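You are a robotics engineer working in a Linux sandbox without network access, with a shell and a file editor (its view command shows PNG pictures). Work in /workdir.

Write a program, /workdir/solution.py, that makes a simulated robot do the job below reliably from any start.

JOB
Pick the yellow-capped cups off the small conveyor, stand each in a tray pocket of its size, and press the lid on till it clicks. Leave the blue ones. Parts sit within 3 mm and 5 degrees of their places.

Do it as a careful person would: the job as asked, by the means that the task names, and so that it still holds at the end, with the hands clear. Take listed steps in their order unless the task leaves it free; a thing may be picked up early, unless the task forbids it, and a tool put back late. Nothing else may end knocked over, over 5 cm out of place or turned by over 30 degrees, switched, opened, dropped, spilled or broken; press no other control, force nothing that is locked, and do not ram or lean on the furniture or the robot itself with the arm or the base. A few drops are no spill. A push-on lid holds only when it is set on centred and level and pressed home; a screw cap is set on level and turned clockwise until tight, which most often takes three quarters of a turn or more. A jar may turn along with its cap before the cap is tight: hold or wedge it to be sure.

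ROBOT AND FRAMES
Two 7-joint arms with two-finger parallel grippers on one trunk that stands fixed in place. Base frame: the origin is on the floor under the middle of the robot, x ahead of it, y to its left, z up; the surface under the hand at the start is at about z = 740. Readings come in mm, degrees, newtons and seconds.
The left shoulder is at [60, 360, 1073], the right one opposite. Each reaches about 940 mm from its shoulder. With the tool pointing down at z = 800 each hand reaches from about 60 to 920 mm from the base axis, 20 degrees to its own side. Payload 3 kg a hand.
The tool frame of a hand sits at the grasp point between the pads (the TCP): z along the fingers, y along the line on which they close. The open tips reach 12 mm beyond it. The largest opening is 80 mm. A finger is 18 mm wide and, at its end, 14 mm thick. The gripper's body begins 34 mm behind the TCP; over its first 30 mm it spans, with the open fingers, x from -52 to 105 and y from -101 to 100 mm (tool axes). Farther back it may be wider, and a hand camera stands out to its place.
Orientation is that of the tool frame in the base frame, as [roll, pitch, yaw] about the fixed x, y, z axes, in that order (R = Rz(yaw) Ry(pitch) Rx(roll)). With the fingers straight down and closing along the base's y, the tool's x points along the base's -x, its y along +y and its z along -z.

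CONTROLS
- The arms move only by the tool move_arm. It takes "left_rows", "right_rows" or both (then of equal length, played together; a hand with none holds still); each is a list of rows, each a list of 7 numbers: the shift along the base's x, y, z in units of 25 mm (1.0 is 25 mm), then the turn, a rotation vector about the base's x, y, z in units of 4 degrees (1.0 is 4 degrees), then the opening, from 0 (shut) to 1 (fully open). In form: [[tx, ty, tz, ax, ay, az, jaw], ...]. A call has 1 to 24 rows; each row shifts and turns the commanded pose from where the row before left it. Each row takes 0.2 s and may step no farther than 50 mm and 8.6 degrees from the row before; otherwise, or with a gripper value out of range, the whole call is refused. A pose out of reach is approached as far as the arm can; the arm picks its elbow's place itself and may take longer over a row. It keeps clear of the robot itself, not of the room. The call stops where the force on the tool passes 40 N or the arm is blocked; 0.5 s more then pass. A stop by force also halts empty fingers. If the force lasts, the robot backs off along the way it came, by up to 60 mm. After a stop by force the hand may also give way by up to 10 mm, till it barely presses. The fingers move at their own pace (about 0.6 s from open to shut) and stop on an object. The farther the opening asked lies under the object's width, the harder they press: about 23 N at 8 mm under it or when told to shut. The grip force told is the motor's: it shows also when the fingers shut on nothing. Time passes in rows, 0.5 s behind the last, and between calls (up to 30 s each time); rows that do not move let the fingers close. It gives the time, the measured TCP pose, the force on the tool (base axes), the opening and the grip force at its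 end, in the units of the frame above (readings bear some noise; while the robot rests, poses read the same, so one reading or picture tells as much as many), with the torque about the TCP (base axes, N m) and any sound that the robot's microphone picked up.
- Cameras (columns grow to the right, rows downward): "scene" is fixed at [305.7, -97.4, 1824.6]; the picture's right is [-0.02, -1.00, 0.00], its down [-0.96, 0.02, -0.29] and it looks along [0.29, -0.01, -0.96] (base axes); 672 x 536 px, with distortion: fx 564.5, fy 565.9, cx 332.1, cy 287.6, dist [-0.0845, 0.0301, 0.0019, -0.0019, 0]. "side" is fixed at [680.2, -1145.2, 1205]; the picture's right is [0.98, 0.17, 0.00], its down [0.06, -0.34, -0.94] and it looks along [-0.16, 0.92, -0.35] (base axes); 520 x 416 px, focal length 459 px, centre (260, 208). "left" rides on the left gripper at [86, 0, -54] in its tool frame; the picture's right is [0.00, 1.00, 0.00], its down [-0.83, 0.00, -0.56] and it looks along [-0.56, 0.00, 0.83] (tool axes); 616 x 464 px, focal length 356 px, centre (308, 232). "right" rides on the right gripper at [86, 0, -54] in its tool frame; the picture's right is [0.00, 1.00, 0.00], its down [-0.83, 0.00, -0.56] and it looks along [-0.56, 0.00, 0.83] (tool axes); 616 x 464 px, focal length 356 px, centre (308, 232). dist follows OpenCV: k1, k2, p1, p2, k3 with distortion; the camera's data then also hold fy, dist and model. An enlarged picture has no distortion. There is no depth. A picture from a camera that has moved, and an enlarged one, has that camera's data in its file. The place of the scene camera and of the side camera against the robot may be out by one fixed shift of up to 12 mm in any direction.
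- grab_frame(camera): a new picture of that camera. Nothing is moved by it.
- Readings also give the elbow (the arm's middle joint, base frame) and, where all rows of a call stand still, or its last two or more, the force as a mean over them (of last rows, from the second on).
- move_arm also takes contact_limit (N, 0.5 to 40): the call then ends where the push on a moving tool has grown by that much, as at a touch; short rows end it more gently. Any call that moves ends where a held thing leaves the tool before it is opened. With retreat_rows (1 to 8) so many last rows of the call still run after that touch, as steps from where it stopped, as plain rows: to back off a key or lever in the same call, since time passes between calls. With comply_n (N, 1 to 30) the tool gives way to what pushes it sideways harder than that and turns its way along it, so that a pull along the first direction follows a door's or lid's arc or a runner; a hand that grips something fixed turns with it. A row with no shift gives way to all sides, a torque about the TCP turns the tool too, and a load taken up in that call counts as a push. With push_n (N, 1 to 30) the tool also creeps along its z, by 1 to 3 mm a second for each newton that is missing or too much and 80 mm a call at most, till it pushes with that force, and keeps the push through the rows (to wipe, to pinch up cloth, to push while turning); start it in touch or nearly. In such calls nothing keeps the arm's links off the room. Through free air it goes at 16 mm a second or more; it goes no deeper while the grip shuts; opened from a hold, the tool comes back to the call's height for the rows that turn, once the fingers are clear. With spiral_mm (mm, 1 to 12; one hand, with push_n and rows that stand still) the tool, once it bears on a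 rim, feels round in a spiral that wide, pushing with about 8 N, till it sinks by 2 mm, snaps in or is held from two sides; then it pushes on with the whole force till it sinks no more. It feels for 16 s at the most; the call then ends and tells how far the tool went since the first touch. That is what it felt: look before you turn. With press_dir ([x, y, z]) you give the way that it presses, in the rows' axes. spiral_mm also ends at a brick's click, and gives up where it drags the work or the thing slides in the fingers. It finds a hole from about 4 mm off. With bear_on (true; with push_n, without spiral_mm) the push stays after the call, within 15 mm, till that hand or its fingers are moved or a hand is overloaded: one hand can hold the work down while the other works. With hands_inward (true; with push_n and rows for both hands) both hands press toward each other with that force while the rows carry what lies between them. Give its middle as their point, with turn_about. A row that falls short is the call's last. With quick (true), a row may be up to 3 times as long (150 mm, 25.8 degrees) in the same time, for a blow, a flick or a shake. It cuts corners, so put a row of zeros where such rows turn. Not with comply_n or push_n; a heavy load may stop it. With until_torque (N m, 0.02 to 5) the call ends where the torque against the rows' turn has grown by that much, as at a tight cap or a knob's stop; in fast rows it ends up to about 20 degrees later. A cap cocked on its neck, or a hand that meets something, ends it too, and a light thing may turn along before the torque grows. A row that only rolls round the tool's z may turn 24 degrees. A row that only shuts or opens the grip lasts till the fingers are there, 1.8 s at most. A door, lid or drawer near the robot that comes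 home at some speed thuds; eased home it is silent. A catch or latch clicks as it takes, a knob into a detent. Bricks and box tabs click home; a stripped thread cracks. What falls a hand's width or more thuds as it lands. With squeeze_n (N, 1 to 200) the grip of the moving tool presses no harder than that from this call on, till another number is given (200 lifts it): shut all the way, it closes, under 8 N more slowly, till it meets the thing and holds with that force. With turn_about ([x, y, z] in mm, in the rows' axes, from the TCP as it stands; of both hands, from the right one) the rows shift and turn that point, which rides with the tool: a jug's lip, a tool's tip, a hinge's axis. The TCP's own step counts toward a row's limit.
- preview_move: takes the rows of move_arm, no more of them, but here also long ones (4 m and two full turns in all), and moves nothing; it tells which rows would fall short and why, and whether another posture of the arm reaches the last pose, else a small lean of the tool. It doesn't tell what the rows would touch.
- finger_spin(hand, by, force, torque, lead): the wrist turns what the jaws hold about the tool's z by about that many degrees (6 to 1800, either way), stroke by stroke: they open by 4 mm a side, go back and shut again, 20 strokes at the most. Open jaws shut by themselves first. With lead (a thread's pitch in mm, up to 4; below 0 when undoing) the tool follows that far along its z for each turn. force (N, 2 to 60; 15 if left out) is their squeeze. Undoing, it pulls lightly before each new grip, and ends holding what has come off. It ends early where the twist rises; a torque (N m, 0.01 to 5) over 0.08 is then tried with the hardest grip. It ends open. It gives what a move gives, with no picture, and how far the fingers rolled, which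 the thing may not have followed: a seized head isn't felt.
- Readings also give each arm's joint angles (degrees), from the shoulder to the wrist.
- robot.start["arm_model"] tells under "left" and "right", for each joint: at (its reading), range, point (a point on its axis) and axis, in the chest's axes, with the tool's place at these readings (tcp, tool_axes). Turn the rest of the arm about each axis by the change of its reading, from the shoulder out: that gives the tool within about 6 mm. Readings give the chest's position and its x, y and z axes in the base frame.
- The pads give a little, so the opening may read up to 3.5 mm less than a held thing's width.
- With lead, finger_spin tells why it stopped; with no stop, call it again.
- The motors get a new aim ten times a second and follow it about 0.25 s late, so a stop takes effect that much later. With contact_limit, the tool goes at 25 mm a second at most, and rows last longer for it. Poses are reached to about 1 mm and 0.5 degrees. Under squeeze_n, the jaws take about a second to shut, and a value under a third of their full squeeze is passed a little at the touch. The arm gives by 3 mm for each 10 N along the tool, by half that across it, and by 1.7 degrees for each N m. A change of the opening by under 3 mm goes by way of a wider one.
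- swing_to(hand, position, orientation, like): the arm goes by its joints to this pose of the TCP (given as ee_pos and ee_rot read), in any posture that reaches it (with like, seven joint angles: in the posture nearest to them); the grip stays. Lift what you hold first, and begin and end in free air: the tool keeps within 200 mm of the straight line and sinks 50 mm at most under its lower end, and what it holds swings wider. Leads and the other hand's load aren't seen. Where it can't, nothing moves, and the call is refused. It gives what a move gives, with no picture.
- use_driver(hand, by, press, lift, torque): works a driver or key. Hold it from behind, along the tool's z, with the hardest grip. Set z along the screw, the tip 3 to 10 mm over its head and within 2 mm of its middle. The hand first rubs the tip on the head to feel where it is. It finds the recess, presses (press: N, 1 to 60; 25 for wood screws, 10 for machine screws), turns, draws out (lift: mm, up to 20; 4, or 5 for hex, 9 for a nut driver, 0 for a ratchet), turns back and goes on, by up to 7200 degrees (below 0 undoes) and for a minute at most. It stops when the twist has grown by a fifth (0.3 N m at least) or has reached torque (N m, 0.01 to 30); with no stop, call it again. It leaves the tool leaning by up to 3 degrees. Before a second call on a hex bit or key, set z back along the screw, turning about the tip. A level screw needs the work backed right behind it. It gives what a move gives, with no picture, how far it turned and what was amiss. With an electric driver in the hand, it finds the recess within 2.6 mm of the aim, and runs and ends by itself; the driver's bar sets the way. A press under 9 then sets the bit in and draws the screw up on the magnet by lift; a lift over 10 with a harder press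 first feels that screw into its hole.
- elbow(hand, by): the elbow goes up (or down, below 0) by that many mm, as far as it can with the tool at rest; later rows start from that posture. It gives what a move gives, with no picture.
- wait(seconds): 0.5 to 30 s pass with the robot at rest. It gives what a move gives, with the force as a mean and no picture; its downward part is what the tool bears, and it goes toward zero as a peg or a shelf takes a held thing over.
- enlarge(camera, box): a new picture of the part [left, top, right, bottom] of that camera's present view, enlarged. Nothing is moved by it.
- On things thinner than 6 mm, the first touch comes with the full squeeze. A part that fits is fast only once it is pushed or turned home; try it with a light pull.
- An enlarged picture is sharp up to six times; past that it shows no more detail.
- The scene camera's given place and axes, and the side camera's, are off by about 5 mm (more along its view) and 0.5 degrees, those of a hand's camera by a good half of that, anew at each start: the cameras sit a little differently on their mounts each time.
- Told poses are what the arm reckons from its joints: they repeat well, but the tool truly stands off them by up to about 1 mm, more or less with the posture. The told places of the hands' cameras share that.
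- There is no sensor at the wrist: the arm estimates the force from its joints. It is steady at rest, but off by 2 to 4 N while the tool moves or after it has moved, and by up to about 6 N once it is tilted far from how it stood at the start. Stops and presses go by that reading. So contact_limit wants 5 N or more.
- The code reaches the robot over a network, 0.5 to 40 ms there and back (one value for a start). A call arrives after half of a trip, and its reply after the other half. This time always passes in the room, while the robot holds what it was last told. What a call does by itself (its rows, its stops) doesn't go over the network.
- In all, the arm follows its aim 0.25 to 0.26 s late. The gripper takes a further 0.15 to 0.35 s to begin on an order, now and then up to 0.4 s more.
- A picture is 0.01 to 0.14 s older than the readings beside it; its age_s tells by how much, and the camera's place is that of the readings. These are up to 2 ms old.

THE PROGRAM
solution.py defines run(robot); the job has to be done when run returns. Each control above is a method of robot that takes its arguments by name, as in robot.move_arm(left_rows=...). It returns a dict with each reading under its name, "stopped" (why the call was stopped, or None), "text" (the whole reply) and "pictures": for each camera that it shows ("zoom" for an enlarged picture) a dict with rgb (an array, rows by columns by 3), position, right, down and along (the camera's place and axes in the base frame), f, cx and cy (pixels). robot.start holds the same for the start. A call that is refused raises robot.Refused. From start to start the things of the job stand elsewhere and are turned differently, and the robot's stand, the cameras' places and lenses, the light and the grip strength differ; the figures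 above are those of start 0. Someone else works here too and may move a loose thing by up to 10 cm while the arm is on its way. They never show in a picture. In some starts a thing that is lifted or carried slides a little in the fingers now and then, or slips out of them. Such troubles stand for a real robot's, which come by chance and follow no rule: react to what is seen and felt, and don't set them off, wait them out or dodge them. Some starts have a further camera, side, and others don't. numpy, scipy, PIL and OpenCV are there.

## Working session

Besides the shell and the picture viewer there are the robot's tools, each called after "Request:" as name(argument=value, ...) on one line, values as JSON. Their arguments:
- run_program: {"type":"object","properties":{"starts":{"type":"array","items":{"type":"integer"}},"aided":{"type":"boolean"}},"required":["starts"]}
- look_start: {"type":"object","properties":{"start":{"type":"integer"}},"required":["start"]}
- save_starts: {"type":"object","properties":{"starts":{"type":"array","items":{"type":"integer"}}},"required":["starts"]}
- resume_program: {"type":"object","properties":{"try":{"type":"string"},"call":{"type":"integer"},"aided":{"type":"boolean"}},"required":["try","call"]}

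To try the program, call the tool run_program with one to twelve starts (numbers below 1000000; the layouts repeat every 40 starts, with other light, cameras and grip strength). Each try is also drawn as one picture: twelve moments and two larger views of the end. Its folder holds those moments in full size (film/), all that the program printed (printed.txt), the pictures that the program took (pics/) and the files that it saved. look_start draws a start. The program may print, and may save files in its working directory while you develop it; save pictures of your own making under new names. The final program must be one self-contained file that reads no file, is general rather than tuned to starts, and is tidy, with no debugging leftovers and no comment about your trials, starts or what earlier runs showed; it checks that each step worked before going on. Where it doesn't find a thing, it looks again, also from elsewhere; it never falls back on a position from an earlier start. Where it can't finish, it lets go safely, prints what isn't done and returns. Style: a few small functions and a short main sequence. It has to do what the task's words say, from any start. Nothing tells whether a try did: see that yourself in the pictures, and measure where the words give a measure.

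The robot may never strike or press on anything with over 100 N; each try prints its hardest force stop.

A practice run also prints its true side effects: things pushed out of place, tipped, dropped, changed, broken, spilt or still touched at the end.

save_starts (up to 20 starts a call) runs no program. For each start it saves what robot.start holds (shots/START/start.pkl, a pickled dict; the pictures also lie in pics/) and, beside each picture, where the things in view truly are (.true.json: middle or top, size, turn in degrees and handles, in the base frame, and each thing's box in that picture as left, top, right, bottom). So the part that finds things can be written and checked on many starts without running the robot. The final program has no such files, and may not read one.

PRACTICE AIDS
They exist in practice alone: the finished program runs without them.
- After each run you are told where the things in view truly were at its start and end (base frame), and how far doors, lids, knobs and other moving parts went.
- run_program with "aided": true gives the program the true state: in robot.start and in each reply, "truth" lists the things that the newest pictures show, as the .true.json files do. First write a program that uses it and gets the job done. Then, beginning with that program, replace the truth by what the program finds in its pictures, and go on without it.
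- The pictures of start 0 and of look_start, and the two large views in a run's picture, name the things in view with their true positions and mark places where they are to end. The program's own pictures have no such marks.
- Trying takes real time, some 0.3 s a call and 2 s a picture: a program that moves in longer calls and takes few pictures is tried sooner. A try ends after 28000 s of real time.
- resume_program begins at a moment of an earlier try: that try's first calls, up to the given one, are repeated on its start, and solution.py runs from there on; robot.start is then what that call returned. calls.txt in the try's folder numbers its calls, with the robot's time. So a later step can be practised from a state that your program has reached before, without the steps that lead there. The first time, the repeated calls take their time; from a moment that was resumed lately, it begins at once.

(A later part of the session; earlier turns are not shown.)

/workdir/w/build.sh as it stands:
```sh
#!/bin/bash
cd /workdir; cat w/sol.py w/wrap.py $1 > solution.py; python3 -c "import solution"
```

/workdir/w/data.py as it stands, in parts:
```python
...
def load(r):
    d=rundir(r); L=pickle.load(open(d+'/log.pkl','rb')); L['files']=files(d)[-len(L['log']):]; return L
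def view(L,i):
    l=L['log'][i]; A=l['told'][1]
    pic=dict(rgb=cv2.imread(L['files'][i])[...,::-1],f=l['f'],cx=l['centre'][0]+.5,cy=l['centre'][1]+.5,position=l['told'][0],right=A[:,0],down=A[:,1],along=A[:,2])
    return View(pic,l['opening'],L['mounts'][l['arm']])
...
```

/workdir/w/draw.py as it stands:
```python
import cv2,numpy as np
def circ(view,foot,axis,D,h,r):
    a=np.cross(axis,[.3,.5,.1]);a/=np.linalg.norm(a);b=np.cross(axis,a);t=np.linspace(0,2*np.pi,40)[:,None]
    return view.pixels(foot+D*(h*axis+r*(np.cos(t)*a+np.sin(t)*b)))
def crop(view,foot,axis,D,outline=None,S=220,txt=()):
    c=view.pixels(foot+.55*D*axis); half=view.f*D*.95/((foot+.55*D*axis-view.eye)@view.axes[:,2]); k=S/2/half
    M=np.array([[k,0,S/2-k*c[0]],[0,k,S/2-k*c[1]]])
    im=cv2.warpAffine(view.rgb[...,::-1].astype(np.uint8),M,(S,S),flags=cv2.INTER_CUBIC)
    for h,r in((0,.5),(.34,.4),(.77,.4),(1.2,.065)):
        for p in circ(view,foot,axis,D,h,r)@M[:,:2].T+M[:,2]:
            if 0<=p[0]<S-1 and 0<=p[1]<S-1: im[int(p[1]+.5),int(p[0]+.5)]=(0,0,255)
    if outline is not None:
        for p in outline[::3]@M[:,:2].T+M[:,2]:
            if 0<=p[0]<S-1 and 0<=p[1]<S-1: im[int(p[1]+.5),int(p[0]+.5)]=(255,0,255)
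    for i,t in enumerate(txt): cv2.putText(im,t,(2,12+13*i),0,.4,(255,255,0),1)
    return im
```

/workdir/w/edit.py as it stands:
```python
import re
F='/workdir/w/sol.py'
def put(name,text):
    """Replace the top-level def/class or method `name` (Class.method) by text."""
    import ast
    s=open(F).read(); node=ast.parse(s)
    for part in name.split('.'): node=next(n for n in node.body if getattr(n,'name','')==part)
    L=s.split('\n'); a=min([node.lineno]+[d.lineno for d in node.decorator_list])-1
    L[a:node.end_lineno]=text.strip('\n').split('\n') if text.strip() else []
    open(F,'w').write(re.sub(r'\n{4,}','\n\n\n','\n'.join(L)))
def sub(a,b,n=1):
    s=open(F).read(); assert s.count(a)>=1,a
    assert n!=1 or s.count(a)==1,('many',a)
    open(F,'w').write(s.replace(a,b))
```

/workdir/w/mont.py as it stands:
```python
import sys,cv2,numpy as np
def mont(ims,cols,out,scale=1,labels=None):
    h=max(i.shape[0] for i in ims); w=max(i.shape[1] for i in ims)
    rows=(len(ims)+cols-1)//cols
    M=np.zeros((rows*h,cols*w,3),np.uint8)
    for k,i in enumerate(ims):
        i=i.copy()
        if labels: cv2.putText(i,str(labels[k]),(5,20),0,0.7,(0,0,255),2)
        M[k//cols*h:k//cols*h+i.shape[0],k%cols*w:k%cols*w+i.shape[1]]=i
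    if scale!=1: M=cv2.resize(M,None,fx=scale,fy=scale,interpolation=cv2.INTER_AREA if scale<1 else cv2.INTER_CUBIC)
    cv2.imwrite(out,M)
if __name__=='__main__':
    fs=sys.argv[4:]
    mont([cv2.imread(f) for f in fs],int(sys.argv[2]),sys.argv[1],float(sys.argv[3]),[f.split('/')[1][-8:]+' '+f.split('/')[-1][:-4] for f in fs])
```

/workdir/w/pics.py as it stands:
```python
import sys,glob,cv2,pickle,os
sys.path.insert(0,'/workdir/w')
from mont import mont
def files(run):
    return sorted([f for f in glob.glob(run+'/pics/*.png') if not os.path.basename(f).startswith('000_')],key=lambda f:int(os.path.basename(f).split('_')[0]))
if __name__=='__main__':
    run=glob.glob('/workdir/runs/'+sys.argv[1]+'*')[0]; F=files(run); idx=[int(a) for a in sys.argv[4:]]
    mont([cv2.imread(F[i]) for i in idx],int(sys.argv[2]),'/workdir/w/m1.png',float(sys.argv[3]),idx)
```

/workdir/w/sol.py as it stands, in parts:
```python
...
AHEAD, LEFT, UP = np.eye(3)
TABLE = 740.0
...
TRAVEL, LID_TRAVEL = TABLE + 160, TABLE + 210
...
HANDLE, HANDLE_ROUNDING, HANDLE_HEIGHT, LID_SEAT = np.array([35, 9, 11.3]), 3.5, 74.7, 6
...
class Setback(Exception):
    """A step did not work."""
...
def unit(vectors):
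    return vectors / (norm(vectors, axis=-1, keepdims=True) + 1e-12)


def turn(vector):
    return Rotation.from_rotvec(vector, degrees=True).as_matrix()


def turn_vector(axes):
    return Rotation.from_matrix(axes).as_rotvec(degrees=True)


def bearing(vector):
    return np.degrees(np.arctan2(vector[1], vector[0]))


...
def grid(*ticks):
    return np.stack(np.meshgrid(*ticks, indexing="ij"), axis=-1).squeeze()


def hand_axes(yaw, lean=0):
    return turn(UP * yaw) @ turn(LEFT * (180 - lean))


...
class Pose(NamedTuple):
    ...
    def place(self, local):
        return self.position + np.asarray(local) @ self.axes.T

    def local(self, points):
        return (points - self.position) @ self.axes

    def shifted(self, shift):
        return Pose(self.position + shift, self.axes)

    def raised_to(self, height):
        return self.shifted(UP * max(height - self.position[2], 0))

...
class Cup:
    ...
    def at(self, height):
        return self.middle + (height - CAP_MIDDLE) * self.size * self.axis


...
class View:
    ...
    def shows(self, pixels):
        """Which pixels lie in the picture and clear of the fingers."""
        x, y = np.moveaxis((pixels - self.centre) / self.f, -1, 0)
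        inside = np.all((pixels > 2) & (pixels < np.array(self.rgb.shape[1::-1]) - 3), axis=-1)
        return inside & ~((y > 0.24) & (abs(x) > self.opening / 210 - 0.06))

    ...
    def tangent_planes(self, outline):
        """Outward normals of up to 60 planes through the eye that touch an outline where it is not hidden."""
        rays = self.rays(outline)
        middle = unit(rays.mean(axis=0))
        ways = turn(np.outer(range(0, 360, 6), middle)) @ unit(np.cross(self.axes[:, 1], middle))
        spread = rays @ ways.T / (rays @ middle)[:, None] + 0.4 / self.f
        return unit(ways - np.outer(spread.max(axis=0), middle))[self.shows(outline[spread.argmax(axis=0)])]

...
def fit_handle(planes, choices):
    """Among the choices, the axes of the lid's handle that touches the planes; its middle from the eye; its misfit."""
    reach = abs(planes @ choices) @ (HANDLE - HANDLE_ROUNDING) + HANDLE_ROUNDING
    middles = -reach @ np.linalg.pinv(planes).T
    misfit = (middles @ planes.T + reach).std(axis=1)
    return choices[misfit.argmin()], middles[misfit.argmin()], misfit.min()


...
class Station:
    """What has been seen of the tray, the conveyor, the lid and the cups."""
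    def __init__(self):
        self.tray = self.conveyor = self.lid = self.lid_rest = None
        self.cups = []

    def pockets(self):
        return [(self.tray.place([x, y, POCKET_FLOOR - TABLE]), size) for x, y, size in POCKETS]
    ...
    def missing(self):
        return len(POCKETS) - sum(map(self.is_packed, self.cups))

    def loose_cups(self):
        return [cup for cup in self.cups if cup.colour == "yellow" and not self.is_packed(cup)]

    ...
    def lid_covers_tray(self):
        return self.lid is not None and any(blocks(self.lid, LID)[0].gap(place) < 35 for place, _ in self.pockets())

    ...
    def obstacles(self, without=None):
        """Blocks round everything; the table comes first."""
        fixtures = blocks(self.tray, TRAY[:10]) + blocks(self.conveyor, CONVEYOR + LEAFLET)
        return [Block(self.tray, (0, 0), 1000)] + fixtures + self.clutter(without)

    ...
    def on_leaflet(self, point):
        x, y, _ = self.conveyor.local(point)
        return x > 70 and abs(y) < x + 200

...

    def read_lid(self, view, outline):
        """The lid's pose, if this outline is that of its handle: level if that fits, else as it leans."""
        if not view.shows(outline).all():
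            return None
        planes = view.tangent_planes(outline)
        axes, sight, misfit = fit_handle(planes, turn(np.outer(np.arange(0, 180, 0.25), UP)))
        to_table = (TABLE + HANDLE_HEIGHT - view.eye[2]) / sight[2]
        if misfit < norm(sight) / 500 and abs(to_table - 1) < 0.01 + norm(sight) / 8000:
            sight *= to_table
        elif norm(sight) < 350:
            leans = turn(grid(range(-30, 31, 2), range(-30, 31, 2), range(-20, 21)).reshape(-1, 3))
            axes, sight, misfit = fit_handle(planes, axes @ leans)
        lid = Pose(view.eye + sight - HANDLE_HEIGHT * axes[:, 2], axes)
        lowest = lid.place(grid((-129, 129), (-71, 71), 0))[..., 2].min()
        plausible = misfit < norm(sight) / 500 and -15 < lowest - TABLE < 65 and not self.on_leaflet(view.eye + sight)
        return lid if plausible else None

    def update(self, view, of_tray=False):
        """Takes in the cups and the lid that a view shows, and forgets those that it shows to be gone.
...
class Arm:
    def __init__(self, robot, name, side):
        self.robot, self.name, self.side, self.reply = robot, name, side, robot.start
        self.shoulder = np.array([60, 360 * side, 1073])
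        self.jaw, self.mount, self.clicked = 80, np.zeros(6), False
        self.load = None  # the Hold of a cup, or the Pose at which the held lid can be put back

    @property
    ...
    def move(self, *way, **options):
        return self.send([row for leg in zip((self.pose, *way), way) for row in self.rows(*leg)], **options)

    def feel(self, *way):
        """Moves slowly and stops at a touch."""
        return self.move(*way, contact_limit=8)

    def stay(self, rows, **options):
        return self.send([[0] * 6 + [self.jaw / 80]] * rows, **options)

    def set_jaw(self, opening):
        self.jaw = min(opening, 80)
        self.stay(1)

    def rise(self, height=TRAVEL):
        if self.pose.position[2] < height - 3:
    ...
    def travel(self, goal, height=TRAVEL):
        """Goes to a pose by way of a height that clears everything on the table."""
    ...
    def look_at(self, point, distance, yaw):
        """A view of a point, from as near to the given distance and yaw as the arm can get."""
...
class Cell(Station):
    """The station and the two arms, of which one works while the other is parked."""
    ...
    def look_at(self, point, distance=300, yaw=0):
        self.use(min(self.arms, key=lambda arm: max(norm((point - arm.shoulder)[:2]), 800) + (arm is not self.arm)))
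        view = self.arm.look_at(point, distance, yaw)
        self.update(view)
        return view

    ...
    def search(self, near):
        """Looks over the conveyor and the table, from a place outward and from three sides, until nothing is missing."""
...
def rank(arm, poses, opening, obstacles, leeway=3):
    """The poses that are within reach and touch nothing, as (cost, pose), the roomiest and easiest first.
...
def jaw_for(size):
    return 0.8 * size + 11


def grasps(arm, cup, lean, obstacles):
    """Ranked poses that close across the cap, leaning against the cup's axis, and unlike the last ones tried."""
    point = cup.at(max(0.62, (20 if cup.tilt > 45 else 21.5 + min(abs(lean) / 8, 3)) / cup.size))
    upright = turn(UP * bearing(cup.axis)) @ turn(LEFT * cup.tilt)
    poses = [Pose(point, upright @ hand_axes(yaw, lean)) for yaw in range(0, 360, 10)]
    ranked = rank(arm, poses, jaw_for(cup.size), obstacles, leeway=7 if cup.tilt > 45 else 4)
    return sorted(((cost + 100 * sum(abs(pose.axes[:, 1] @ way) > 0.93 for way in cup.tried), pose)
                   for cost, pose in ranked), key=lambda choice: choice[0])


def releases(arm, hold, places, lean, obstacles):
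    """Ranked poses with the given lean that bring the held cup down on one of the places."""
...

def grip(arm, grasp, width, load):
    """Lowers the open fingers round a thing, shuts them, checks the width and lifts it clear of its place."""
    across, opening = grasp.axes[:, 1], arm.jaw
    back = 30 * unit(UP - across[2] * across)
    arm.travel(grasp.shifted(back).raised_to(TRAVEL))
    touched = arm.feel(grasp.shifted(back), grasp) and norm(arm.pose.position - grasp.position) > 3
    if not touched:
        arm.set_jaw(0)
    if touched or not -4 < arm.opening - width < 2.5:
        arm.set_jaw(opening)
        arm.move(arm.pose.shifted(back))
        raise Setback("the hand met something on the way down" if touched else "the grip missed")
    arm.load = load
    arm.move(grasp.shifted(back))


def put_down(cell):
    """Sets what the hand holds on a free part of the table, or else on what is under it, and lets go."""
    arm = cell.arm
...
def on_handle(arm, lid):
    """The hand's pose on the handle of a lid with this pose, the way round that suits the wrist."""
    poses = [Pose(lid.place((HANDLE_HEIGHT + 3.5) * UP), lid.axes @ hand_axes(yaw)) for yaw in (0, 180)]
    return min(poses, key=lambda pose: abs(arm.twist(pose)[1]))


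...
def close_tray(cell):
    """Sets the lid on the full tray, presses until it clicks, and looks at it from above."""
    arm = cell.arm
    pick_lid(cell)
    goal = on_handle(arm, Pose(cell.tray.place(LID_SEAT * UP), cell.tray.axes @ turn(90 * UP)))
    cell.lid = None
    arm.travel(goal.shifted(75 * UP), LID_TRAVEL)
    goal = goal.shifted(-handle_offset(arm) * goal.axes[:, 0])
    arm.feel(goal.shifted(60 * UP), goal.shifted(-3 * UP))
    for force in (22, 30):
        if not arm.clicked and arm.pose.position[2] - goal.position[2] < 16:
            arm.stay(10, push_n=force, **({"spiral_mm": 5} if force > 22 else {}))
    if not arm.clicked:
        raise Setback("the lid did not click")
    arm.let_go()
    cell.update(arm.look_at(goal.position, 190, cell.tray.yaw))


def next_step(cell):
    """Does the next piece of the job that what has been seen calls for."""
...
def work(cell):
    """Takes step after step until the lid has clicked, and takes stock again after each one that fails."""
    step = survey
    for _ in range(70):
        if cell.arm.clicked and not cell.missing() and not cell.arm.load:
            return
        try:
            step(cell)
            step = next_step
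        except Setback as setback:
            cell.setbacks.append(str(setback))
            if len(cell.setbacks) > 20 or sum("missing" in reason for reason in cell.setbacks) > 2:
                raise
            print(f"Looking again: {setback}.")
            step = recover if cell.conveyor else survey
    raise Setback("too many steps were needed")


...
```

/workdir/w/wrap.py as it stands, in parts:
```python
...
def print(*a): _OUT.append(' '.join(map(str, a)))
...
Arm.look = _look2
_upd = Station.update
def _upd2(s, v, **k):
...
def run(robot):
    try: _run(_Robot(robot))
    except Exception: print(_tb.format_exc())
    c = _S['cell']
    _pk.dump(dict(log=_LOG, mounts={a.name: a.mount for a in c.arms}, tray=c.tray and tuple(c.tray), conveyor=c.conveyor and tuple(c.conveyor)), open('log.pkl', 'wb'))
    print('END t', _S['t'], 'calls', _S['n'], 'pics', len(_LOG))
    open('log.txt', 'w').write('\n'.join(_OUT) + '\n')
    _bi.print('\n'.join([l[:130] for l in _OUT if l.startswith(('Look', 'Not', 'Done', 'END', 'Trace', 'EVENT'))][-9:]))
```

View /workdir/w/m1.png

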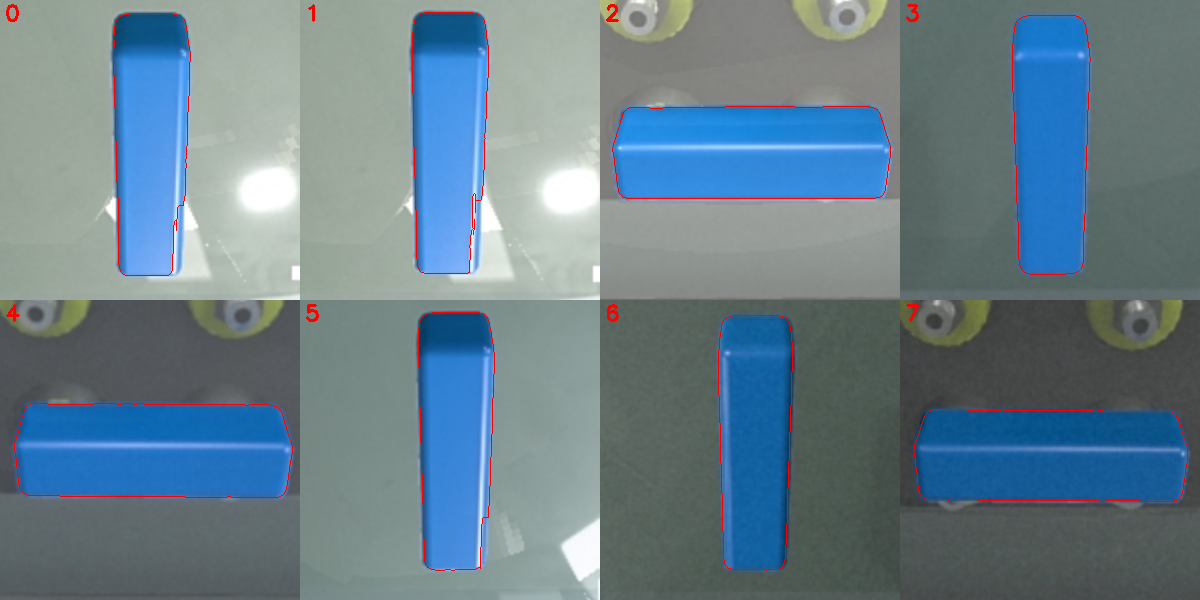

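```bash
cd /workdir/w; export OMP_NUM_THREADS=1; python3 - <<'EOF'
from edit import *
put('Station.read_lid','''
    def read_lid(self, view, outline):
        """The lid's pose, if this outline is that of its handle: flat on the table if that fits, else as it leans."""
        if not view.shows(outline).all():
            return None
        planes = view.tangent_planes(outline)
        axes, sight, misfit = fit_handle(planes, turn(np.outer(np.arange(0, 180, 0.25), UP)))
        to_table, tolerance = (TABLE + HANDLE_HEIGHT - view.eye[2]) / sight[2], norm(sight) / 330
        if misfit < tolerance and abs(to_table - 1) < 0.01 + norm(sight) / 10000:
            sight *= to_table
        elif norm(sight) < 350:
            leans = turn(grid(range(-30, 31, 2), range(-30, 31, 2), range(-20, 21)).reshape(-1, 3))
            axes, sight, misfit = fit_handle(planes, axes @ leans)
        lid = Pose(view.eye + sight - HANDLE_HEIGHT * axes[:, 2], axes)
        lowest = lid.place(grid((-129, 129), (-71, 71), 0))[..., 2].min()
        plausible = misfit < tolerance and -15 < lowest - TABLE < 65 and not self.on_leaflet(view.eye + sight)
        return lid if plausible else None
''')
sub("""        self.stay(1)

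    def rise""","""        return self.stay(1)

    def rise""")
put('grasps','''
def grasps(arm, cup, lean, obstacles):
    """Ranked poses that close across the cap, leaning against the cup's axis, and unlike the last ones tried."""
    lying = cup.tilt > 45
    height = max(0.62 * cup.size, 20 if lying else 21.5 + min(abs(lean) / 8, 3))
    upright = turn(UP * bearing(cup.axis)) @ turn(LEFT * cup.tilt)
    poses = [Pose(cup.at(height / cup.size), upright @ hand_axes(yaw, lean)) for yaw in range(0, 360, 10)]
    ranked = rank(arm, poses, jaw_for(cup.size), obstacles, leeway=7 if lying else 0.8 * cup.size + 6 - height)
    return sorted(((cost + 100 * sum(abs(pose.axes[:, 1] @ way) > 0.93 for way in cup.tried), pose)
                   for cost, pose in ranked), key=lambda choice: choice[0])
''')
put('grip','''
def grip(arm, grasp, width, load):
    """Lowers the open fingers round a thing, shuts them and lifts it; sets it back if the grip is not sound."""
    across, opening = grasp.axes[:, 1], arm.jaw
    back = 30 * unit(UP - across[2] * across)
    arm.travel(grasp.shifted(back).raised_to(TRAVEL))
    touched = arm.feel(grasp.shifted(back), grasp) and norm(arm.pose.position - grasp.position) > 3
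    if not touched and not arm.set_jaw(0) and -4 < arm.opening - width < 2.5:
        arm.load, width = load, arm.opening
        arm.move(grasp.shifted(back))
        if arm.opening > width - 2:
            return
        arm.feel(grasp)
    arm.load = None
    arm.set_jaw(opening)
    arm.move(arm.pose.shifted(back))
    raise Setback("the hand met something on the way down" if touched else "the grip did not hold")
''')
sub("(HANDLE_HEIGHT + 3.5)","(HANDLE_HEIGHT + 6)")
EOF
grep -n -A12 "PIC 55 pick_lid" ../runs/012_start7/log.txt | cut -c1-250;  tail -9 ../runs/012_start7/log.txt | cut -c1-250; tail -9 ../runs/012_start8/log.txt | cut -c1-250; tail -9 ../runs/012_start6/log.txt | cut -c1-250; ls ../shots/0 ../shots/0/pics; head -c 900 ../shots/0/pics/000_scene.true.json
```

```text
262:  #228 PIC 55 pick_lid
263-   seen  | loose 0 missing 0 lid [475.4 201.5 740. ] 140.0
264-  #229 t351 l 1  [476.7, 201.6, 900.2] [180.0, 0.0, 140.2] F [-0.5, 0.6, -0.8] op 40.0  
265-  #230 t355 l 3 {'contact_limit': 8} [474.6, 201.5, 818.6] [180.0, -0.1, 140.2] F [-0.9, -1.2, 0.9] op 40.0  
266-  #231 t356 l 1  [474.5, 201.4, 818.5] [180.0, -0.1, 140.2] F [-0.6, -1.6, 0.4] op 17.9  
267-  #232 t356 l 1  [475.1, 201.4, 848.0] [180.0, -0.1, 139.7] F [0.1, -0.3, -2.8] op 17.9  
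268-  #233 t360 l 14  [565.9, -121.4, 899.9] [179.9, 0.1, 90.3] F [0.5, 0.5, -2.7] op 17.9  
269-  #234 PIC 56 handle_offset
270-  #235 t364 l 3 {'contact_limit': 8} [564.9, -120.5, 825.5] [-179.9, 0.1, 89.8] F [0.1, -0.2, -0.1] op 17.9 stopped in row 3 (left hand): the force on the tool changed by as much as was asked; the c 
271-  #236 t366 l 10 {'push_n': 22} [565.4, -121.7, 824.2] [180.0, 0.1, 89.9] F [-4.1, 3.6, 19.3] op 17.9  snap
272-  #237 t368 l 1  [565.4, -121.7, 824.2] [180.0, 0.1, 89.9] F [-0.1, -0.9, 0.2] op 28.9  
273-  #238 t369 l 2  [564.7, -121.3, 889.7] [180.0, 0.2, 89.8] F [-0.4, -0.7, -0.3] op 28.9  
274-  #239 t370 l 1  [564.8, -120.9, 899.7] [180.0, 0.1, 89.8] F [0.5, -1.8, 0.3] op 28.9  
  #237 t368 l 1  [565.4, -121.7, 824.2] [180.0, 0.1, 89.9] F [-0.1, -0.9, 0.2] op 28.9  
  #238 t369 l 2  [564.7, -121.3, 889.7] [180.0, 0.2, 89.8] F [-0.4, -0.7, -0.3] op 28.9  
  #239 t370 l 1  [564.8, -120.9, 899.7] [180.0, 0.1, 89.8] F [0.5, -1.8, 0.3] op 28.9  
  #240 t373 l 12  [544.9, -121.9, 926.6] [-179.8, 0.1, -179.8] F [0.3, 1.2, -1.6] op 80.0  
  #241 PIC 57 close_tray
   seen b28(743,-115,818) | loose 0 missing 0 lid [ 565.2 -121.6  746.5] 89.8
Done: the cups are packed and the lid has clicked.
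  #242 t378 l 20  [330.4, 619.0, 1032.8] [-179.8, -0.2, 179.8] F [0.5, -1.0, 0.4] op 80.0  
END t 377.9 calls 242 pics 58
  #253 t388 l 1  [566.5, -169.0, 823.8] [180.0, 0.2, 90.0] F [0.0, -0.8, -1.0] op 28.9  
  #254 t389 l 2  [569.0, -169.6, 888.9] [180.0, 0.2, 90.0] F [0.2, 0.8, -1.1] op 28.9  
  #255 t390 l 1  [568.7, -169.5, 899.9] [180.0, 0.2, 89.9] F [-0.2, -0.5, -2.6] op 28.9  
  #256 t393 l 12  [549.0, -169.2, 927.1] [179.9, 0.0, -179.9] F [0.6, -0.6, 0.0] op 79.5  
  #257 PIC 60 close_tray
   seen b28(747,-166,818) | loose 0 missing 0 lid [ 567.2 -170.2  746.3] 89.8
Done: the cups are packed and the lid has clicked.
  #258 t398 l 21  [329.7, 619.6, 1032.4] [-179.7, -0.2, -179.9] F [0.3, -1.2, -0.4] op 79.5  
END t 398.2 calls 258 pics 61
  #253 t429 r 1  [565.1, -171.2, 824.1] [-179.9, 0.0, -89.9] F [-1.1, -0.6, 0.3] op 28.9  
  #254 t430 r 2  [564.3, -171.2, 890.2] [-179.9, 0.0, -89.9] F [0.5, -1.4, -0.9] op 28.9  
  #255 t430 r 1  [564.3, -171.3, 900.3] [-179.9, 0.0, -89.9] F [0.8, -1.5, -2.3] op 28.9  
  #256 t433 r 12  [543.9, -171.1, 927.7] [179.8, 0.1, -179.8] F [-1.0, -0.3, -1.3] op 79.6  
  #257 PIC 59 close_tray
   seen b28(748,-165,818) | loose 0 missing 0 lid [ 565.4 -170.8  745.8] 90.0
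Done: the cups are packed and the lid has clicked.
  #258 t437 r 13  [329.4, -619.9, 1033.1] [179.9, -0.3, 180.0] F [0.8, 0.9, 0.2] op 79.6  
END t 437.2 calls 258 pics 60
../shots/0:
pics
start.pkl

../shots/0/pics:
000_left.json
000_left.png
000_left.true.json
000_right.json
000_right.png
000_right.true.json
000_scene.json
000_scene.png
000_scene.true.json
000_side.json
000_side.png
000_side.true.json
{"time_s": 0.0, "things": [{"name": "large yellow-capped cup", "centre": [777.0, 129.0, 828.0], "size": [44.0, 44.0, 53.0], "yaw": -73.0, "tilt": 0, "foot_top_z": [802.0, 855.0], "box": [204, 192, 228, 217]}, {"name": "large yellow-capped cup", "centre": [779.0, -340.0, 828.0], "size": [44.0, 44.0, 53.0], "yaw": -53.0, "tilt": 0, "foot_top_z": [802.0, 855.0], "box": [443, 186, 466, 212]}, {"name": "medium yellow-capped cup", "centre": [792.0, 55.0, 823.0], "size": [36.0, 36.0, 43.0], "yaw": 25.0, "tilt": 0, "foot_top_z": [802.0, 845.0], "box": [245, 187, 263, 208]}, {"name": "medium yellow-capped cup", "centre": [785.0, -144.0, 823.0], "size": [36.0, 36.0, 43.0], "yaw": 65.0, "tilt": 0, "foot_top_z": [802.0, 845.0], "box": [346, 188, 364, 209]}, {"name": "medium yellow-capped cup", "centre": [809.0, -275.0, 823.0], "size": [36.0, 36.0, 43.0], "yaw": 58.0, "tilt": 0, "foot_top_z": [802.0,
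```

```bash
cd /workdir/w; export OMP_NUM_THREADS=1; python3 - <<'EOF'
from edit import *
sub("""                self.load = None
                raise Setback("what the hand held has slipped out")""","""                self.load, self.jaw = None, self.opening + 15
                raise Setback("what the hand held has slipped out")""")
sub("""    cell.update(arm.look_at(goal.position, 190, cell.tray.yaw))
""","""    cell.update(arm.look_at(goal.position, 190, cell.tray.yaw))
    cell.search(goal.position)
    cell.closed = cell.lid_covers_tray()
""")
sub("""        self.cups = []

    def pockets""","""        self.cups, self.closed = [], False

    def pockets""")
sub("if cell.arm.clicked and not cell.missing() and not cell.arm.load:","if cell.closed:")
s=open('wrap.py').read()
s=s.replace("_upd = Station.update","""_MOVES = []
_move = Arm.move
def _move2(s, *way, **k):
    a = s.pose; r = _move(s, *way, **k); _MOVES.append((_S['n'], s.name, bool(k), bool(r), a.position, way[-1].position, s.pose.position, turn_vector(s.pose.axes @ way[-1].axes.T))); return r
Arm.move = _move2
_upd = Station.update""").replace("dict(log=_LOG,","dict(log=_LOG, moves=_MOVES,")
open('wrap.py','w').write(s)
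EOF
./build.sh
cat > t5.py <<'EOF'
from data import *
import json
class R: start={}
rng=np.random.default_rng(0)
for n in range(30):
    T=json.load(open(f'/workdir/shots/{n}/pics/000_scene.true.json'))['things']
    R.start=pickle.load(open(f'/workdir/shots/{n}/start.pkl','rb'))
    c=Cell(R); t=[t for t in T if 'pocket tray' in t['name']][0]
    c.tray=Pose(np.r_[t['centre'][:2],740]); c.conveyor=Pose(c.tray.position+[178,-3,0])
    l=[t for t in T if 'lid' in t['name']]
    if l: c.lid=Pose(np.r_[l[0]['centre'][:2],740],turn(UP*l[0]['yaw']))
    for t in T:
        if 'cup' in t['name'] and t['tilt']<20:
            s=dict(l=44,m=36,s=28)[t['name'][0]]; c.cups.append(Cup('yellow' if 'yellow' in t['name'] else 'blue',s,np.array(t['centre'])-.05*s*UP+rng.normal(0,1.2,3)*[1,1,0],UP,None))
    out=[]
    for cup in c.loose_cups():
        g=sorted([x for a in c.arms for x in grasps(a,cup,0,c.obstacles(cup))[:1]],key=lambda x:x[0])
        out.append('%d:%s'%(cup.size,'%.0f/%.0f'%(g[0][0],g[0][1].position[2]-cup.at(0)[2]) if g else 'NONE%s'%c.conveyor.local(cup.middle)))
    print(n,*out)
EOF
python3 t5.py
```

```text
Traceback (most recent call last):
  File "/workdir/w/t5.py", line 8, in <module>
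    c=Cell(R); t=[t for t in T if 'pocket tray' in t['name']][0]
                 ~~~~~~~~~~~~~~~~~~~~~~~~~~~~~~~~~~~~~~~~~~~~^^^
IndexError: list index out of range
```

Request:
run_program(starts=[19,9,10,11,12,13], aided=true)

```text
start 19: the program ran to its end; ended at 511 s after 298 calls; force stops 0; side effects: none; picture: runs/013_start19/film.png
truly, at the start (base frame, mm): large yellow-capped cup middle [768.0, 174.0, 828.0], turned -112.0 degrees; large yellow-capped cup middle [729.0, -290.0, 828.0], turned -53.0 degrees; medium yellow-capped cup middle [724.0, 91.0, 823.0], turned -18.0 degrees; medium yellow-capped cup middle [786.0, 99.0, 825.0], turned -53.0 degrees; medium yellow-capped cup middle [759.0, -225.0, 823.0], turned 58.0 degrees; medium yellow-capped cup middle [834.0, -541.0, 823.0], turned -10.0 degrees; small yellow-capped cup middle [713.0, -88.0, 819.0], turned -163.0 degrees; small yellow-capped cup middle [761.0, -632.0, 752.0], turned -121.0 degrees; clear lid middle [473.0, 170.0, 783.0], turned 112.0 degrees; medium blue-capped cup middle [749.0, 30.0, 823.0], turned -90.0 degrees; black pocket tray middle [565.0, -170.0, 749.0], turned -90.0 degrees; small blue-capped cup middle [747.0, -165.0, 819.0], turned -70.0 degrees; large blue-capped cup middle [757.0, -360.0, 828.0], turned -50.0 degrees
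truly, at the end (base frame, mm): large yellow-capped cup middle [540.0, -82.0, 776.0], turned -132.0 degrees; large yellow-capped cup middle [599.0, -80.0, 776.0], turned -58.0 degrees; medium yellow-capped cup middle [540.0, -200.0, 771.0], turned -9.0 degrees; medium yellow-capped cup middle [541.0, -141.0, 771.0], turned -123.0 degrees; medium yellow-capped cup middle [600.0, -200.0, 771.0], turned 58.0 degrees; medium yellow-capped cup middle [601.0, -142.0, 771.0], turned 150.0 degrees; small yellow-capped cup middle [601.0, -256.0, 767.0], turned 164.0 degrees; small yellow-capped cup middle [541.0, -257.0, 767.0], turned 176.0 degrees; clear lid middle [566.0, -169.0, 789.0], turned 90.0 degrees; scrap tray middle [570.0, -860.0, 757.0], turned -90.0 degrees
EVENT moved clear lid [473.0, 170.0, 783.0] [424.0, 133.0, 783.0] tilt 0 t 466.7
Looking again: the grip did not hold.
EVENT slide clear lid [ 0.3 -0.5  3.2] tilt 0 t 493.6
Done: the cups are packed and the lid has clicked.
END t 511.1 calls 298 pics 67

start 9: the program ran to its end; ended at 400 s after 241 calls; force stops 0; side effects: none; picture: runs/013_start9/film.png
truly, at the start (base frame, mm): large yellow-capped cup middle [733.0, 162.0, 828.0], turned -58.0 degrees; large yellow-capped cup middle [729.0, -290.0, 828.0], turned -53.0 degrees; medium yellow-capped cup middle [753.0, 95.0, 823.0], turned -87.0 degrees; medium yellow-capped cup middle [772.0, -89.0, 823.0], turned 143.0 degrees; medium yellow-capped cup middle [759.0, -225.0, 823.0], turned 58.0 degrees; medium yellow-capped cup middle [736.0, -432.0, 823.0], turned 89.0 degrees; small yellow-capped cup middle [719.0, -31.0, 819.0], turned -178.0 degrees; small yellow-capped cup middle [703.0, -530.0, 821.0],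 turned 112.0 degrees; clear lid middle [505.0, 139.0, 783.0], turned 68.0 degrees; small blue-capped cup middle [747.0, -165.0, 819.0], turned -70.0 degrees; large blue-capped cup middle [757.0, -360.0, 828.0], turned -50.0 degrees; black pocket tray middle [565.0, -170.0, 749.0], turned -90.0 degrees; medium blue-capped cup middle [749.0, 30.0, 823.0], turned -90.0 degrees; cup kit leaflet middle [954.0, -145.0, 873.0], turned -91.0 degrees
truly, at the end (base frame, mm): large yellow-capped cup middle [598.0, -80.0, 776.0], turned -23.0 degrees; large yellow-capped cup middle [540.0, -81.0, 776.0], turned -53.0 degrees; medium yellow-capped cup middle [540.0, -201.0, 771.0], turned -117.0 degrees; medium yellow-capped cup middle [599.0, -200.0, 771.0], turned 141.0 degrees; medium yellow-capped cup middle [597.0, -142.0, 771.0], turned 32.0 degrees; medium yellow-capped cup middle [540.0, -143.0, 771.0], turned -167.0 degrees; small yellow-capped cup middle [599.0, -257.0, 767.0], turned -147.0 degrees; small yellow-capped cup middle [539.0, -257.0, 767.0], turned 163.0 degrees; clear lid middle [565.0, -169.0, 789.0], turned 90.0 degrees; scrap tray middle [570.0, -860.0, 757.0], turned -90.0 degrees
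Done: the cups are packed and the lid has clicked.
END t 400.4 calls 241 pics 57

start 10: the program ran to its end; ended at 436 s after 266 calls; force stops 0; side effects: none; picture: runs/013_start10/film.png
truly, at the start (base frame, mm): large yellow-capped cup middle [729.0, 158.0, 828.0], turned -157.0 degrees; large yellow-capped cup middle [729.0, -290.0, 828.0], turned -53.0 degrees; medium yellow-capped cup middle [746.0, 92.0, 823.0], turned -177.0 degrees; medium yellow-capped cup middle [781.0, -104.0, 825.0], turned 14.0 degrees; medium yellow-capped cup middle [741.0, -223.0, 823.0], turned 63.0 degrees; medium yellow-capped cup middle [775.0, -442.0, 823.0], turned 166.0 degrees; small yellow-capped cup middle [801.0, 54.0, 822.0], turned 2.0 degrees; small yellow-capped cup middle [715.0, -454.0, 819.0], turned -86.0 degrees; clear lid middle [491.0, 153.0, 783.0], turned 42.0 degrees; medium blue-capped cup middle [749.0, 30.0, 823.0], turned -90.0 degrees; scrap tray middle [570.0, -860.0, 757.0], turned -90.0 degrees
truly, at the end (base frame, mm): large yellow-capped cup middle [598.0, -82.0, 776.0], turned -147.0 degrees; large yellow-capped cup middle [540.0, -81.0, 776.0], turned -53.0 degrees; medium yellow-capped cup middle [540.0, -201.0, 771.0], turned -176.0 degrees; medium yellow-capped cup middle [597.0, -200.0, 771.0], turned 13.0 degrees; medium yellow-capped cup middle [538.0, -143.0, 771.0], turned 106.0 degrees; medium yellow-capped cup middle [598.0, -143.0, 771.0], turned 156.0 degrees; small yellow-capped cup middle [598.0, -257.0, 767.0], turned 16.0 degrees; small yellow-capped cup middle [539.0, -257.0, 767.0], turned 10.0 degrees; clear lid middle [565.0, -169.0, 789.0], turned 90.0 degrees; scrap tray middle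 [570.0, -860.0, 757.0], turned -90.0 degrees
Done: the cups are packed and the lid has clicked.
END t 435.8 calls 266 pics 61

start 11: the program ran to its end; ended at 439 s after 247 calls; force stops 1, the hardest at 40 N; side effects: none; picture: runs/013_start11/film.png
truly, at the start (base frame, mm): large yellow-capped cup middle [803.0, 129.0, 828.0], turned -92.0 degrees; large yellow-capped cup middle [779.0, -340.0, 828.0], turned -53.0 degrees; medium yellow-capped cup middle [787.0, 64.0, 823.0], turned 137.0 degrees; medium yellow-capped cup middle [792.0, -82.0, 823.0], turned 22.0 degrees; medium yellow-capped cup middle [809.0, -275.0, 823.0], turned 58.0 degrees; medium yellow-capped cup middle [762.0, -559.0, 823.0], turned 59.0 degrees; small yellow-capped cup middle [796.0, -154.0, 819.0], turned 130.0 degrees; small yellow-capped cup middle [847.0, -538.0, 822.0], turned -149.0 degrees; clear lid middle [566.0, 129.0, 783.0], turned -121.0 degrees; medium blue-capped cup middle [799.0, -20.0, 823.0], turned -90.0 degrees
truly, at the end (base frame, mm): large yellow-capped cup middle [648.0, -132.0, 776.0], turned -32.0 degrees; large yellow-capped cup middle [590.0, -132.0, 776.0], turned -58.0 degrees; medium yellow-capped cup middle [590.0, -193.0, 771.0], turned 64.0 degrees; medium yellow-capped cup middle [649.0, -250.0, 771.0], turned 18.0 degrees; medium yellow-capped cup middle [648.0, -192.0, 771.0], turned 32.0 degrees; medium yellow-capped cup middle [590.0, -251.0, 771.0], turned 49.0 degrees; small yellow-capped cup middle [590.0, -307.0, 767.0], turned 85.0 degrees; small yellow-capped cup middle [651.0, -308.0, 767.0], turned -124.0 degrees; clear lid middle [615.0, -219.0, 789.0], turned -89.0 degrees
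Done: the cups are packed and the lid has clicked.
END t 439.0 calls 247 pics 57

start 12: the program ran to its end; ended at 392 s after 256 calls; force stops 0; side effects: none; picture: runs/013_start12/film.png
truly, at the start (base frame, mm): large yellow-capped cup middle [733.0, 117.0, 828.0], turned 167.0 degrees; large yellow-capped cup middle [765.0, -339.0, 828.0], turned 97.0 degrees; medium yellow-capped cup middle [756.0, 56.0, 823.0], turned 170.0 degrees; medium yellow-capped cup middle [699.0, -231.0, 826.0], turned -86.0 degrees; medium yellow-capped cup middle [759.0, -275.0, 823.0], turned 58.0 degrees; medium yellow-capped cup middle [736.0, -504.0, 823.0], turned 133.0 degrees; small yellow-capped cup middle [772.0, -150.0, 819.0], turned 131.0 degrees; small yellow-capped cup middle [828.0, -577.0, 819.0], turned 157.0 degrees; clear lid middle [457.0, 120.0, 783.0], turned -154.0 degrees; large blue-capped cup middle [757.0, -410.0, 828.0], turned -50.0 degrees; black pocket tray middle [565.0, -220.0, 749.0], turned -90.0 degrees; small blue-capped cup middle [747.0, -215.0, 819.0], turned -70.0 degrees; medium blue-capped cup middle [749.0, -20.0, 823.0], turned -90.0 degrees
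truly, at the end (base frame, mm): large yellow-capped cup middle [600.0, -131.0, 776.0], turned -153.0 degrees; large yellow-capped cup middle [540.0, -131.0, 776.0], turned 92.0 degrees; medium yellow-capped cup middle [540.0, -192.0, 771.0], turned 95.0 degrees; medium yellow-capped cup middle [601.0, -250.0, 771.0], turned -88.0 degrees; medium yellow-capped cup middle [601.0, -193.0, 771.0], turned 28.0 degrees; medium yellow-capped cup middle [541.0, -250.0, 771.0], turned 169.0 degrees; small yellow-capped cup middle [540.0, -307.0, 767.0], turned 84.0 degrees; small yellow-capped cup middle [601.0, -307.0, 767.0], turned 172.0 degrees; clear lid middle [566.0, -219.0, 789.0], turned -90.0 degrees
Looking again: the grip did not hold.
Done: the cups are packed and the lid has clicked.
END t 391.8 calls 256 pics 60

start 13: the program ran to its end; ended at 412 s after 245 calls; force stops 0; side effects: none; picture: runs/013_start13/film.png
truly, at the start (base frame, mm): large yellow-capped cup middle [795.0, 124.0, 828.0], turned -96.0 degrees; large yellow-capped cup middle [779.0, -340.0, 828.0], turned -53.0 degrees; medium yellow-capped cup middle [773.0, 50.0, 823.0], turned 30.0 degrees; medium yellow-capped cup middle [792.0, -84.0, 823.0], turned -56.0 degrees; medium yellow-capped cup middle [809.0, -275.0, 823.0], turned 58.0 degrees; medium yellow-capped cup middle [788.0, -578.0, 823.0], turned 59.0 degrees; small yellow-capped cup middle [790.0, -162.0, 819.0], turned 119.0 degrees; small yellow-capped cup middle [813.0, -517.0, 819.0], turned 176.0 degrees; clear lid middle [503.0, 97.0, 783.0], turned -159.0 degrees; medium blue-capped cup middle [799.0, -20.0, 823.0], turned -90.0 degrees; black pocket tray middle [615.0, -220.0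, 749.0], turned -90.0 degrees; small blue-capped cup middle [797.0, -215.0, 819.0], turned -70.0 degrees; large blue-capped cup middle [807.0, -410.0, 828.0], turned -50.0 degrees
truly, at the end (base frame, mm): large yellow-capped cup middle [650.0, -133.0, 776.0], turned -36.0 degrees; large yellow-capped cup middle [591.0, -133.0, 776.0], turned -57.0 degrees; medium yellow-capped cup middle [590.0, -194.0, 771.0], turned -40.0 degrees; medium yellow-capped cup middle [650.0, -253.0, 771.0], turned -56.0 degrees; medium yellow-capped cup middle [590.0, -252.0, 771.0], turned 106.0 degrees; medium yellow-capped cup middle [650.0, -193.0, 771.0], turned 49.0 degrees; small yellow-capped cup middle [590.0, -308.0, 767.0], turned 153.0 degrees; small yellow-capped cup middle [650.0, -307.0, 767.0], turned 166.0 degrees; clear lid middle [616.0, -220.0, 789.0], turned -90.0 degrees
Done: the cups are packed and the lid has clicked.
END t 412.4 calls 245 pics 57
```

```bash
cd /workdir; grep -n -B9 -A6 "passed its limit" runs/013_start11/log.txt | cut -c1-230; echo; grep -n -B9 -A8 "Looking again" runs/013_start12/log.txt | cut -c1-230; for d in runs/013*; do echo $d spirals $(grep -c spiral_mm $d/log.txt) putdowns $(grep -c "put_down" $d/log.txt); done
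cat > w/t6.py <<'EOF'
from data import *
E=[]
for r in sys.argv[1:]:
    M=load(r)['moves']
    for a,b in zip(M,M[1:]):
        if a[1]==b[1] and not a[3] and not b[3] and norm(a[6]-a[5])<5 and norm(b[6]-b[5])<5 and norm(b[4]-a[6])<1.5: E.append(np.r_[a[2],b[2],b[4]-a[5],b[6]-b[5],unit(b[5]-b[4])])
E=np.array(E)
for sa in(0,1):
  for sb in(0,1):
    e=E[(E[:,0]==sa)&(E[:,1]==sb)]
    if len(e)>3: print(sa,sb,len(e),'prev',e[:,2:5].std(0),'now',e[:,5:8].mean(0),e[:,5:8].std(0),'slope',[round(np.polyfit(e[:,2+k],e[:,5+k],1)[0],2) for k in range(3)])
EOF
cd w; python3 t6.py 13.19 13.9 13.10 13.11 13.12 13.13
```

```text
249-  #219 t391 r 1  [848.9, -536.0, 900.2] [179.8, 10.4, 169.9] F [0.5, -0.4, -1.7] op 33.4  
250-  #220 t394 r 3 {'contact_limit': 8} [848.3, -536.1, 826.4] [-179.8, 9.9, 170.0] F [0.6, -0.9, -1.6] op 33.4  
251-  #221 t396 r 1  [848.1, -536.3, 826.4] [-179.8, 9.9, 170.0] F [1.3, -1.2, -0.4] op 20.6  
252-  #222 t396 r 1  [847.5, -535.9, 857.5] [-179.8, 9.9, 170.0] F [0.1, -1.0, -0.6] op 20.6  
253-  #224 t400 r 12  [651.0, -307.1, 838.1] [179.7, 10.0, -165.2] F [0.3, -2.1, -0.2] op 20.6  
254-  #225 t402 r 2 {'contact_limit': 8} [650.8, -307.1, 796.6] [-179.8, 10.0, -164.8] F [0.7, -1.4, -1.3] op 20.6  
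255-  #226 PIC 52 seat_cup
256-MEASURE_HOLD 28 change [ 0.3  0.  -2. ] lean 10.0->10.4 [true small ye d=[ 0.2 -0.3  0.5] tilt 0 yaw -125.0] (0.5s)
257-  #227 t404 r 2 {'contact_limit': 8} [651.4, -307.6, 771.6] [-179.9, 10.5, -164.8] F [1.0, -1.4, -0.9] op 20.6 stopped in row 2 (right hand): the force on the tool changed by as much as was asked; the  
258:  #228 t405 r 1  [651.3, -307.6, 771.8] [-179.9, 10.5, -164.8] F [0.8, -1.4, -1.3] op 31.7 stopped in row 1 (right hand): the force on the tool passed its limit at 40 N (the reading 
259-  #229 t406 r 4  [650.6, -307.7, 900.3] [-179.9, 10.5, -164.8] F [-0.3, -0.5, -1.4] op 31.7  
260-  #230 t408 r 4  [572.5, -220.4, 910.9] [179.9, 0.3, -179.6] F [0.7, -0.9, -0.9] op 79.6  
261-  #231 PIC 53 inspect_tray
262-FIT_TRAY [ 615.5 -218.2  740. ] 0.57  (0.0s)
263-   seen b28(792,-213,818)/5 | loose 0 missing 0 lid [564.4 131.1 740. ] 59.3
264-  #232 t411 r 9  [554.0, 113.1, 918.2] [-179.8, -0.7, -120.4] F [1.5, -0.9, -0.9] op 79.6  

259-   seen b28(743,-212,818)/4 | loose 0 missing 0 lid [453.3 118.9 740. ] 26.0
260-  #228 t346 r 9  [434.7, 110.2, 918.1] [180.0, 0.1, -154.1] F [-0.6, 4.2, -0.1] op 79.4  
261-  #229 PIC 54 pick_lid
262-   seen  | loose 0 missing 0 lid [453.3 120.2 740. ] 27.0
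263-  #230 t347 r 1  [453.8, 119.9, 900.5] [179.8, 0.0, -153.1] F [-1.7, 0.7, -0.1] op 39.6  
264-  #231 t351 r 3 {'contact_limit': 8} [453.1, 120.4, 820.7] [179.8, -0.1, -153.1] F [-1.4, 0.5, 1.7] op 39.6  
265-  #232 t352 r 1  [453.1, 120.4, 820.6] [179.8, -0.1, -153.1] F [-0.8, 0.3, 1.2] op 0.0  
266-  #233 t354 r 1  [453.1, 120.4, 820.6] [179.8, -0.1, -153.1] F [-1.2, 0.4, 0.7] op 40.1  
267-  #234 t354 r 1  [452.9, 120.6, 851.2] [179.8, 0.0, -153.1] F [-0.7, 2.2, 1.2] op 40.1  
268:Looking again: the grip did not hold.
269-  #235 t356 r 5  [452.8, 120.7, 851.0] [179.8, -0.1, -153.1] F [-0.2, 1.7, 1.1] op 40.1  
270-  #236 t357 r 2  [453.0, 120.0, 899.7] [179.8, 0.0, -153.1] F [-2.3, 2.9, 1.4] op 40.1  
271-  #237 t359 r 4  [370.7, 120.5, 965.0] [180.0, -0.2, -179.7] F [-2.0, 2.5, 1.0] op 79.9  
272-  #238 PIC 55 recover
273-   seen  | loose 0 missing 0 lid [416.9  55.4 740. ] 26.0
274-  #239 t361 r 10  [521.4, -219.9, 912.0] [-179.9, 0.1, -179.3] F [-1.0, 0.1, 1.7] op 79.9  
275-  #240 PIC 56 inspect_tray
276-FIT_TRAY [ 565.1 -219.2  740. ] 0.42  (0.0s)
runs/013_start10 spirals 4 putdowns 1
runs/013_start11 spirals 5 putdowns 0
runs/013_start12 spirals 4 putdowns 0
runs/013_start13 spirals 4 putdowns 0
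runs/013_start19 spirals 3 putdowns 2
runs/013_start9 spirals 2 putdowns 0
0 0 426 prev [0.53 0.7  0.71] now [0.04 0.02 0.08] [0.56 0.69 0.63] slope [np.float64(-0.35), np.float64(-0.45), np.float64(-0.29)]
0 1 108 prev [0.5  0.58 0.59] now [ 0.04  0.03 -0.12] [0.37 0.4  0.41] slope [np.float64(-0.33), np.float64(-0.21), np.float64(-0.29)]
1 0 61 prev [0.38 0.35 0.43] now [-0.08 -0.03 -0.22] [0.38 0.48 0.51] slope [np.float64(-0.36), np.float64(-0.46), np.float64(-0.49)]
```

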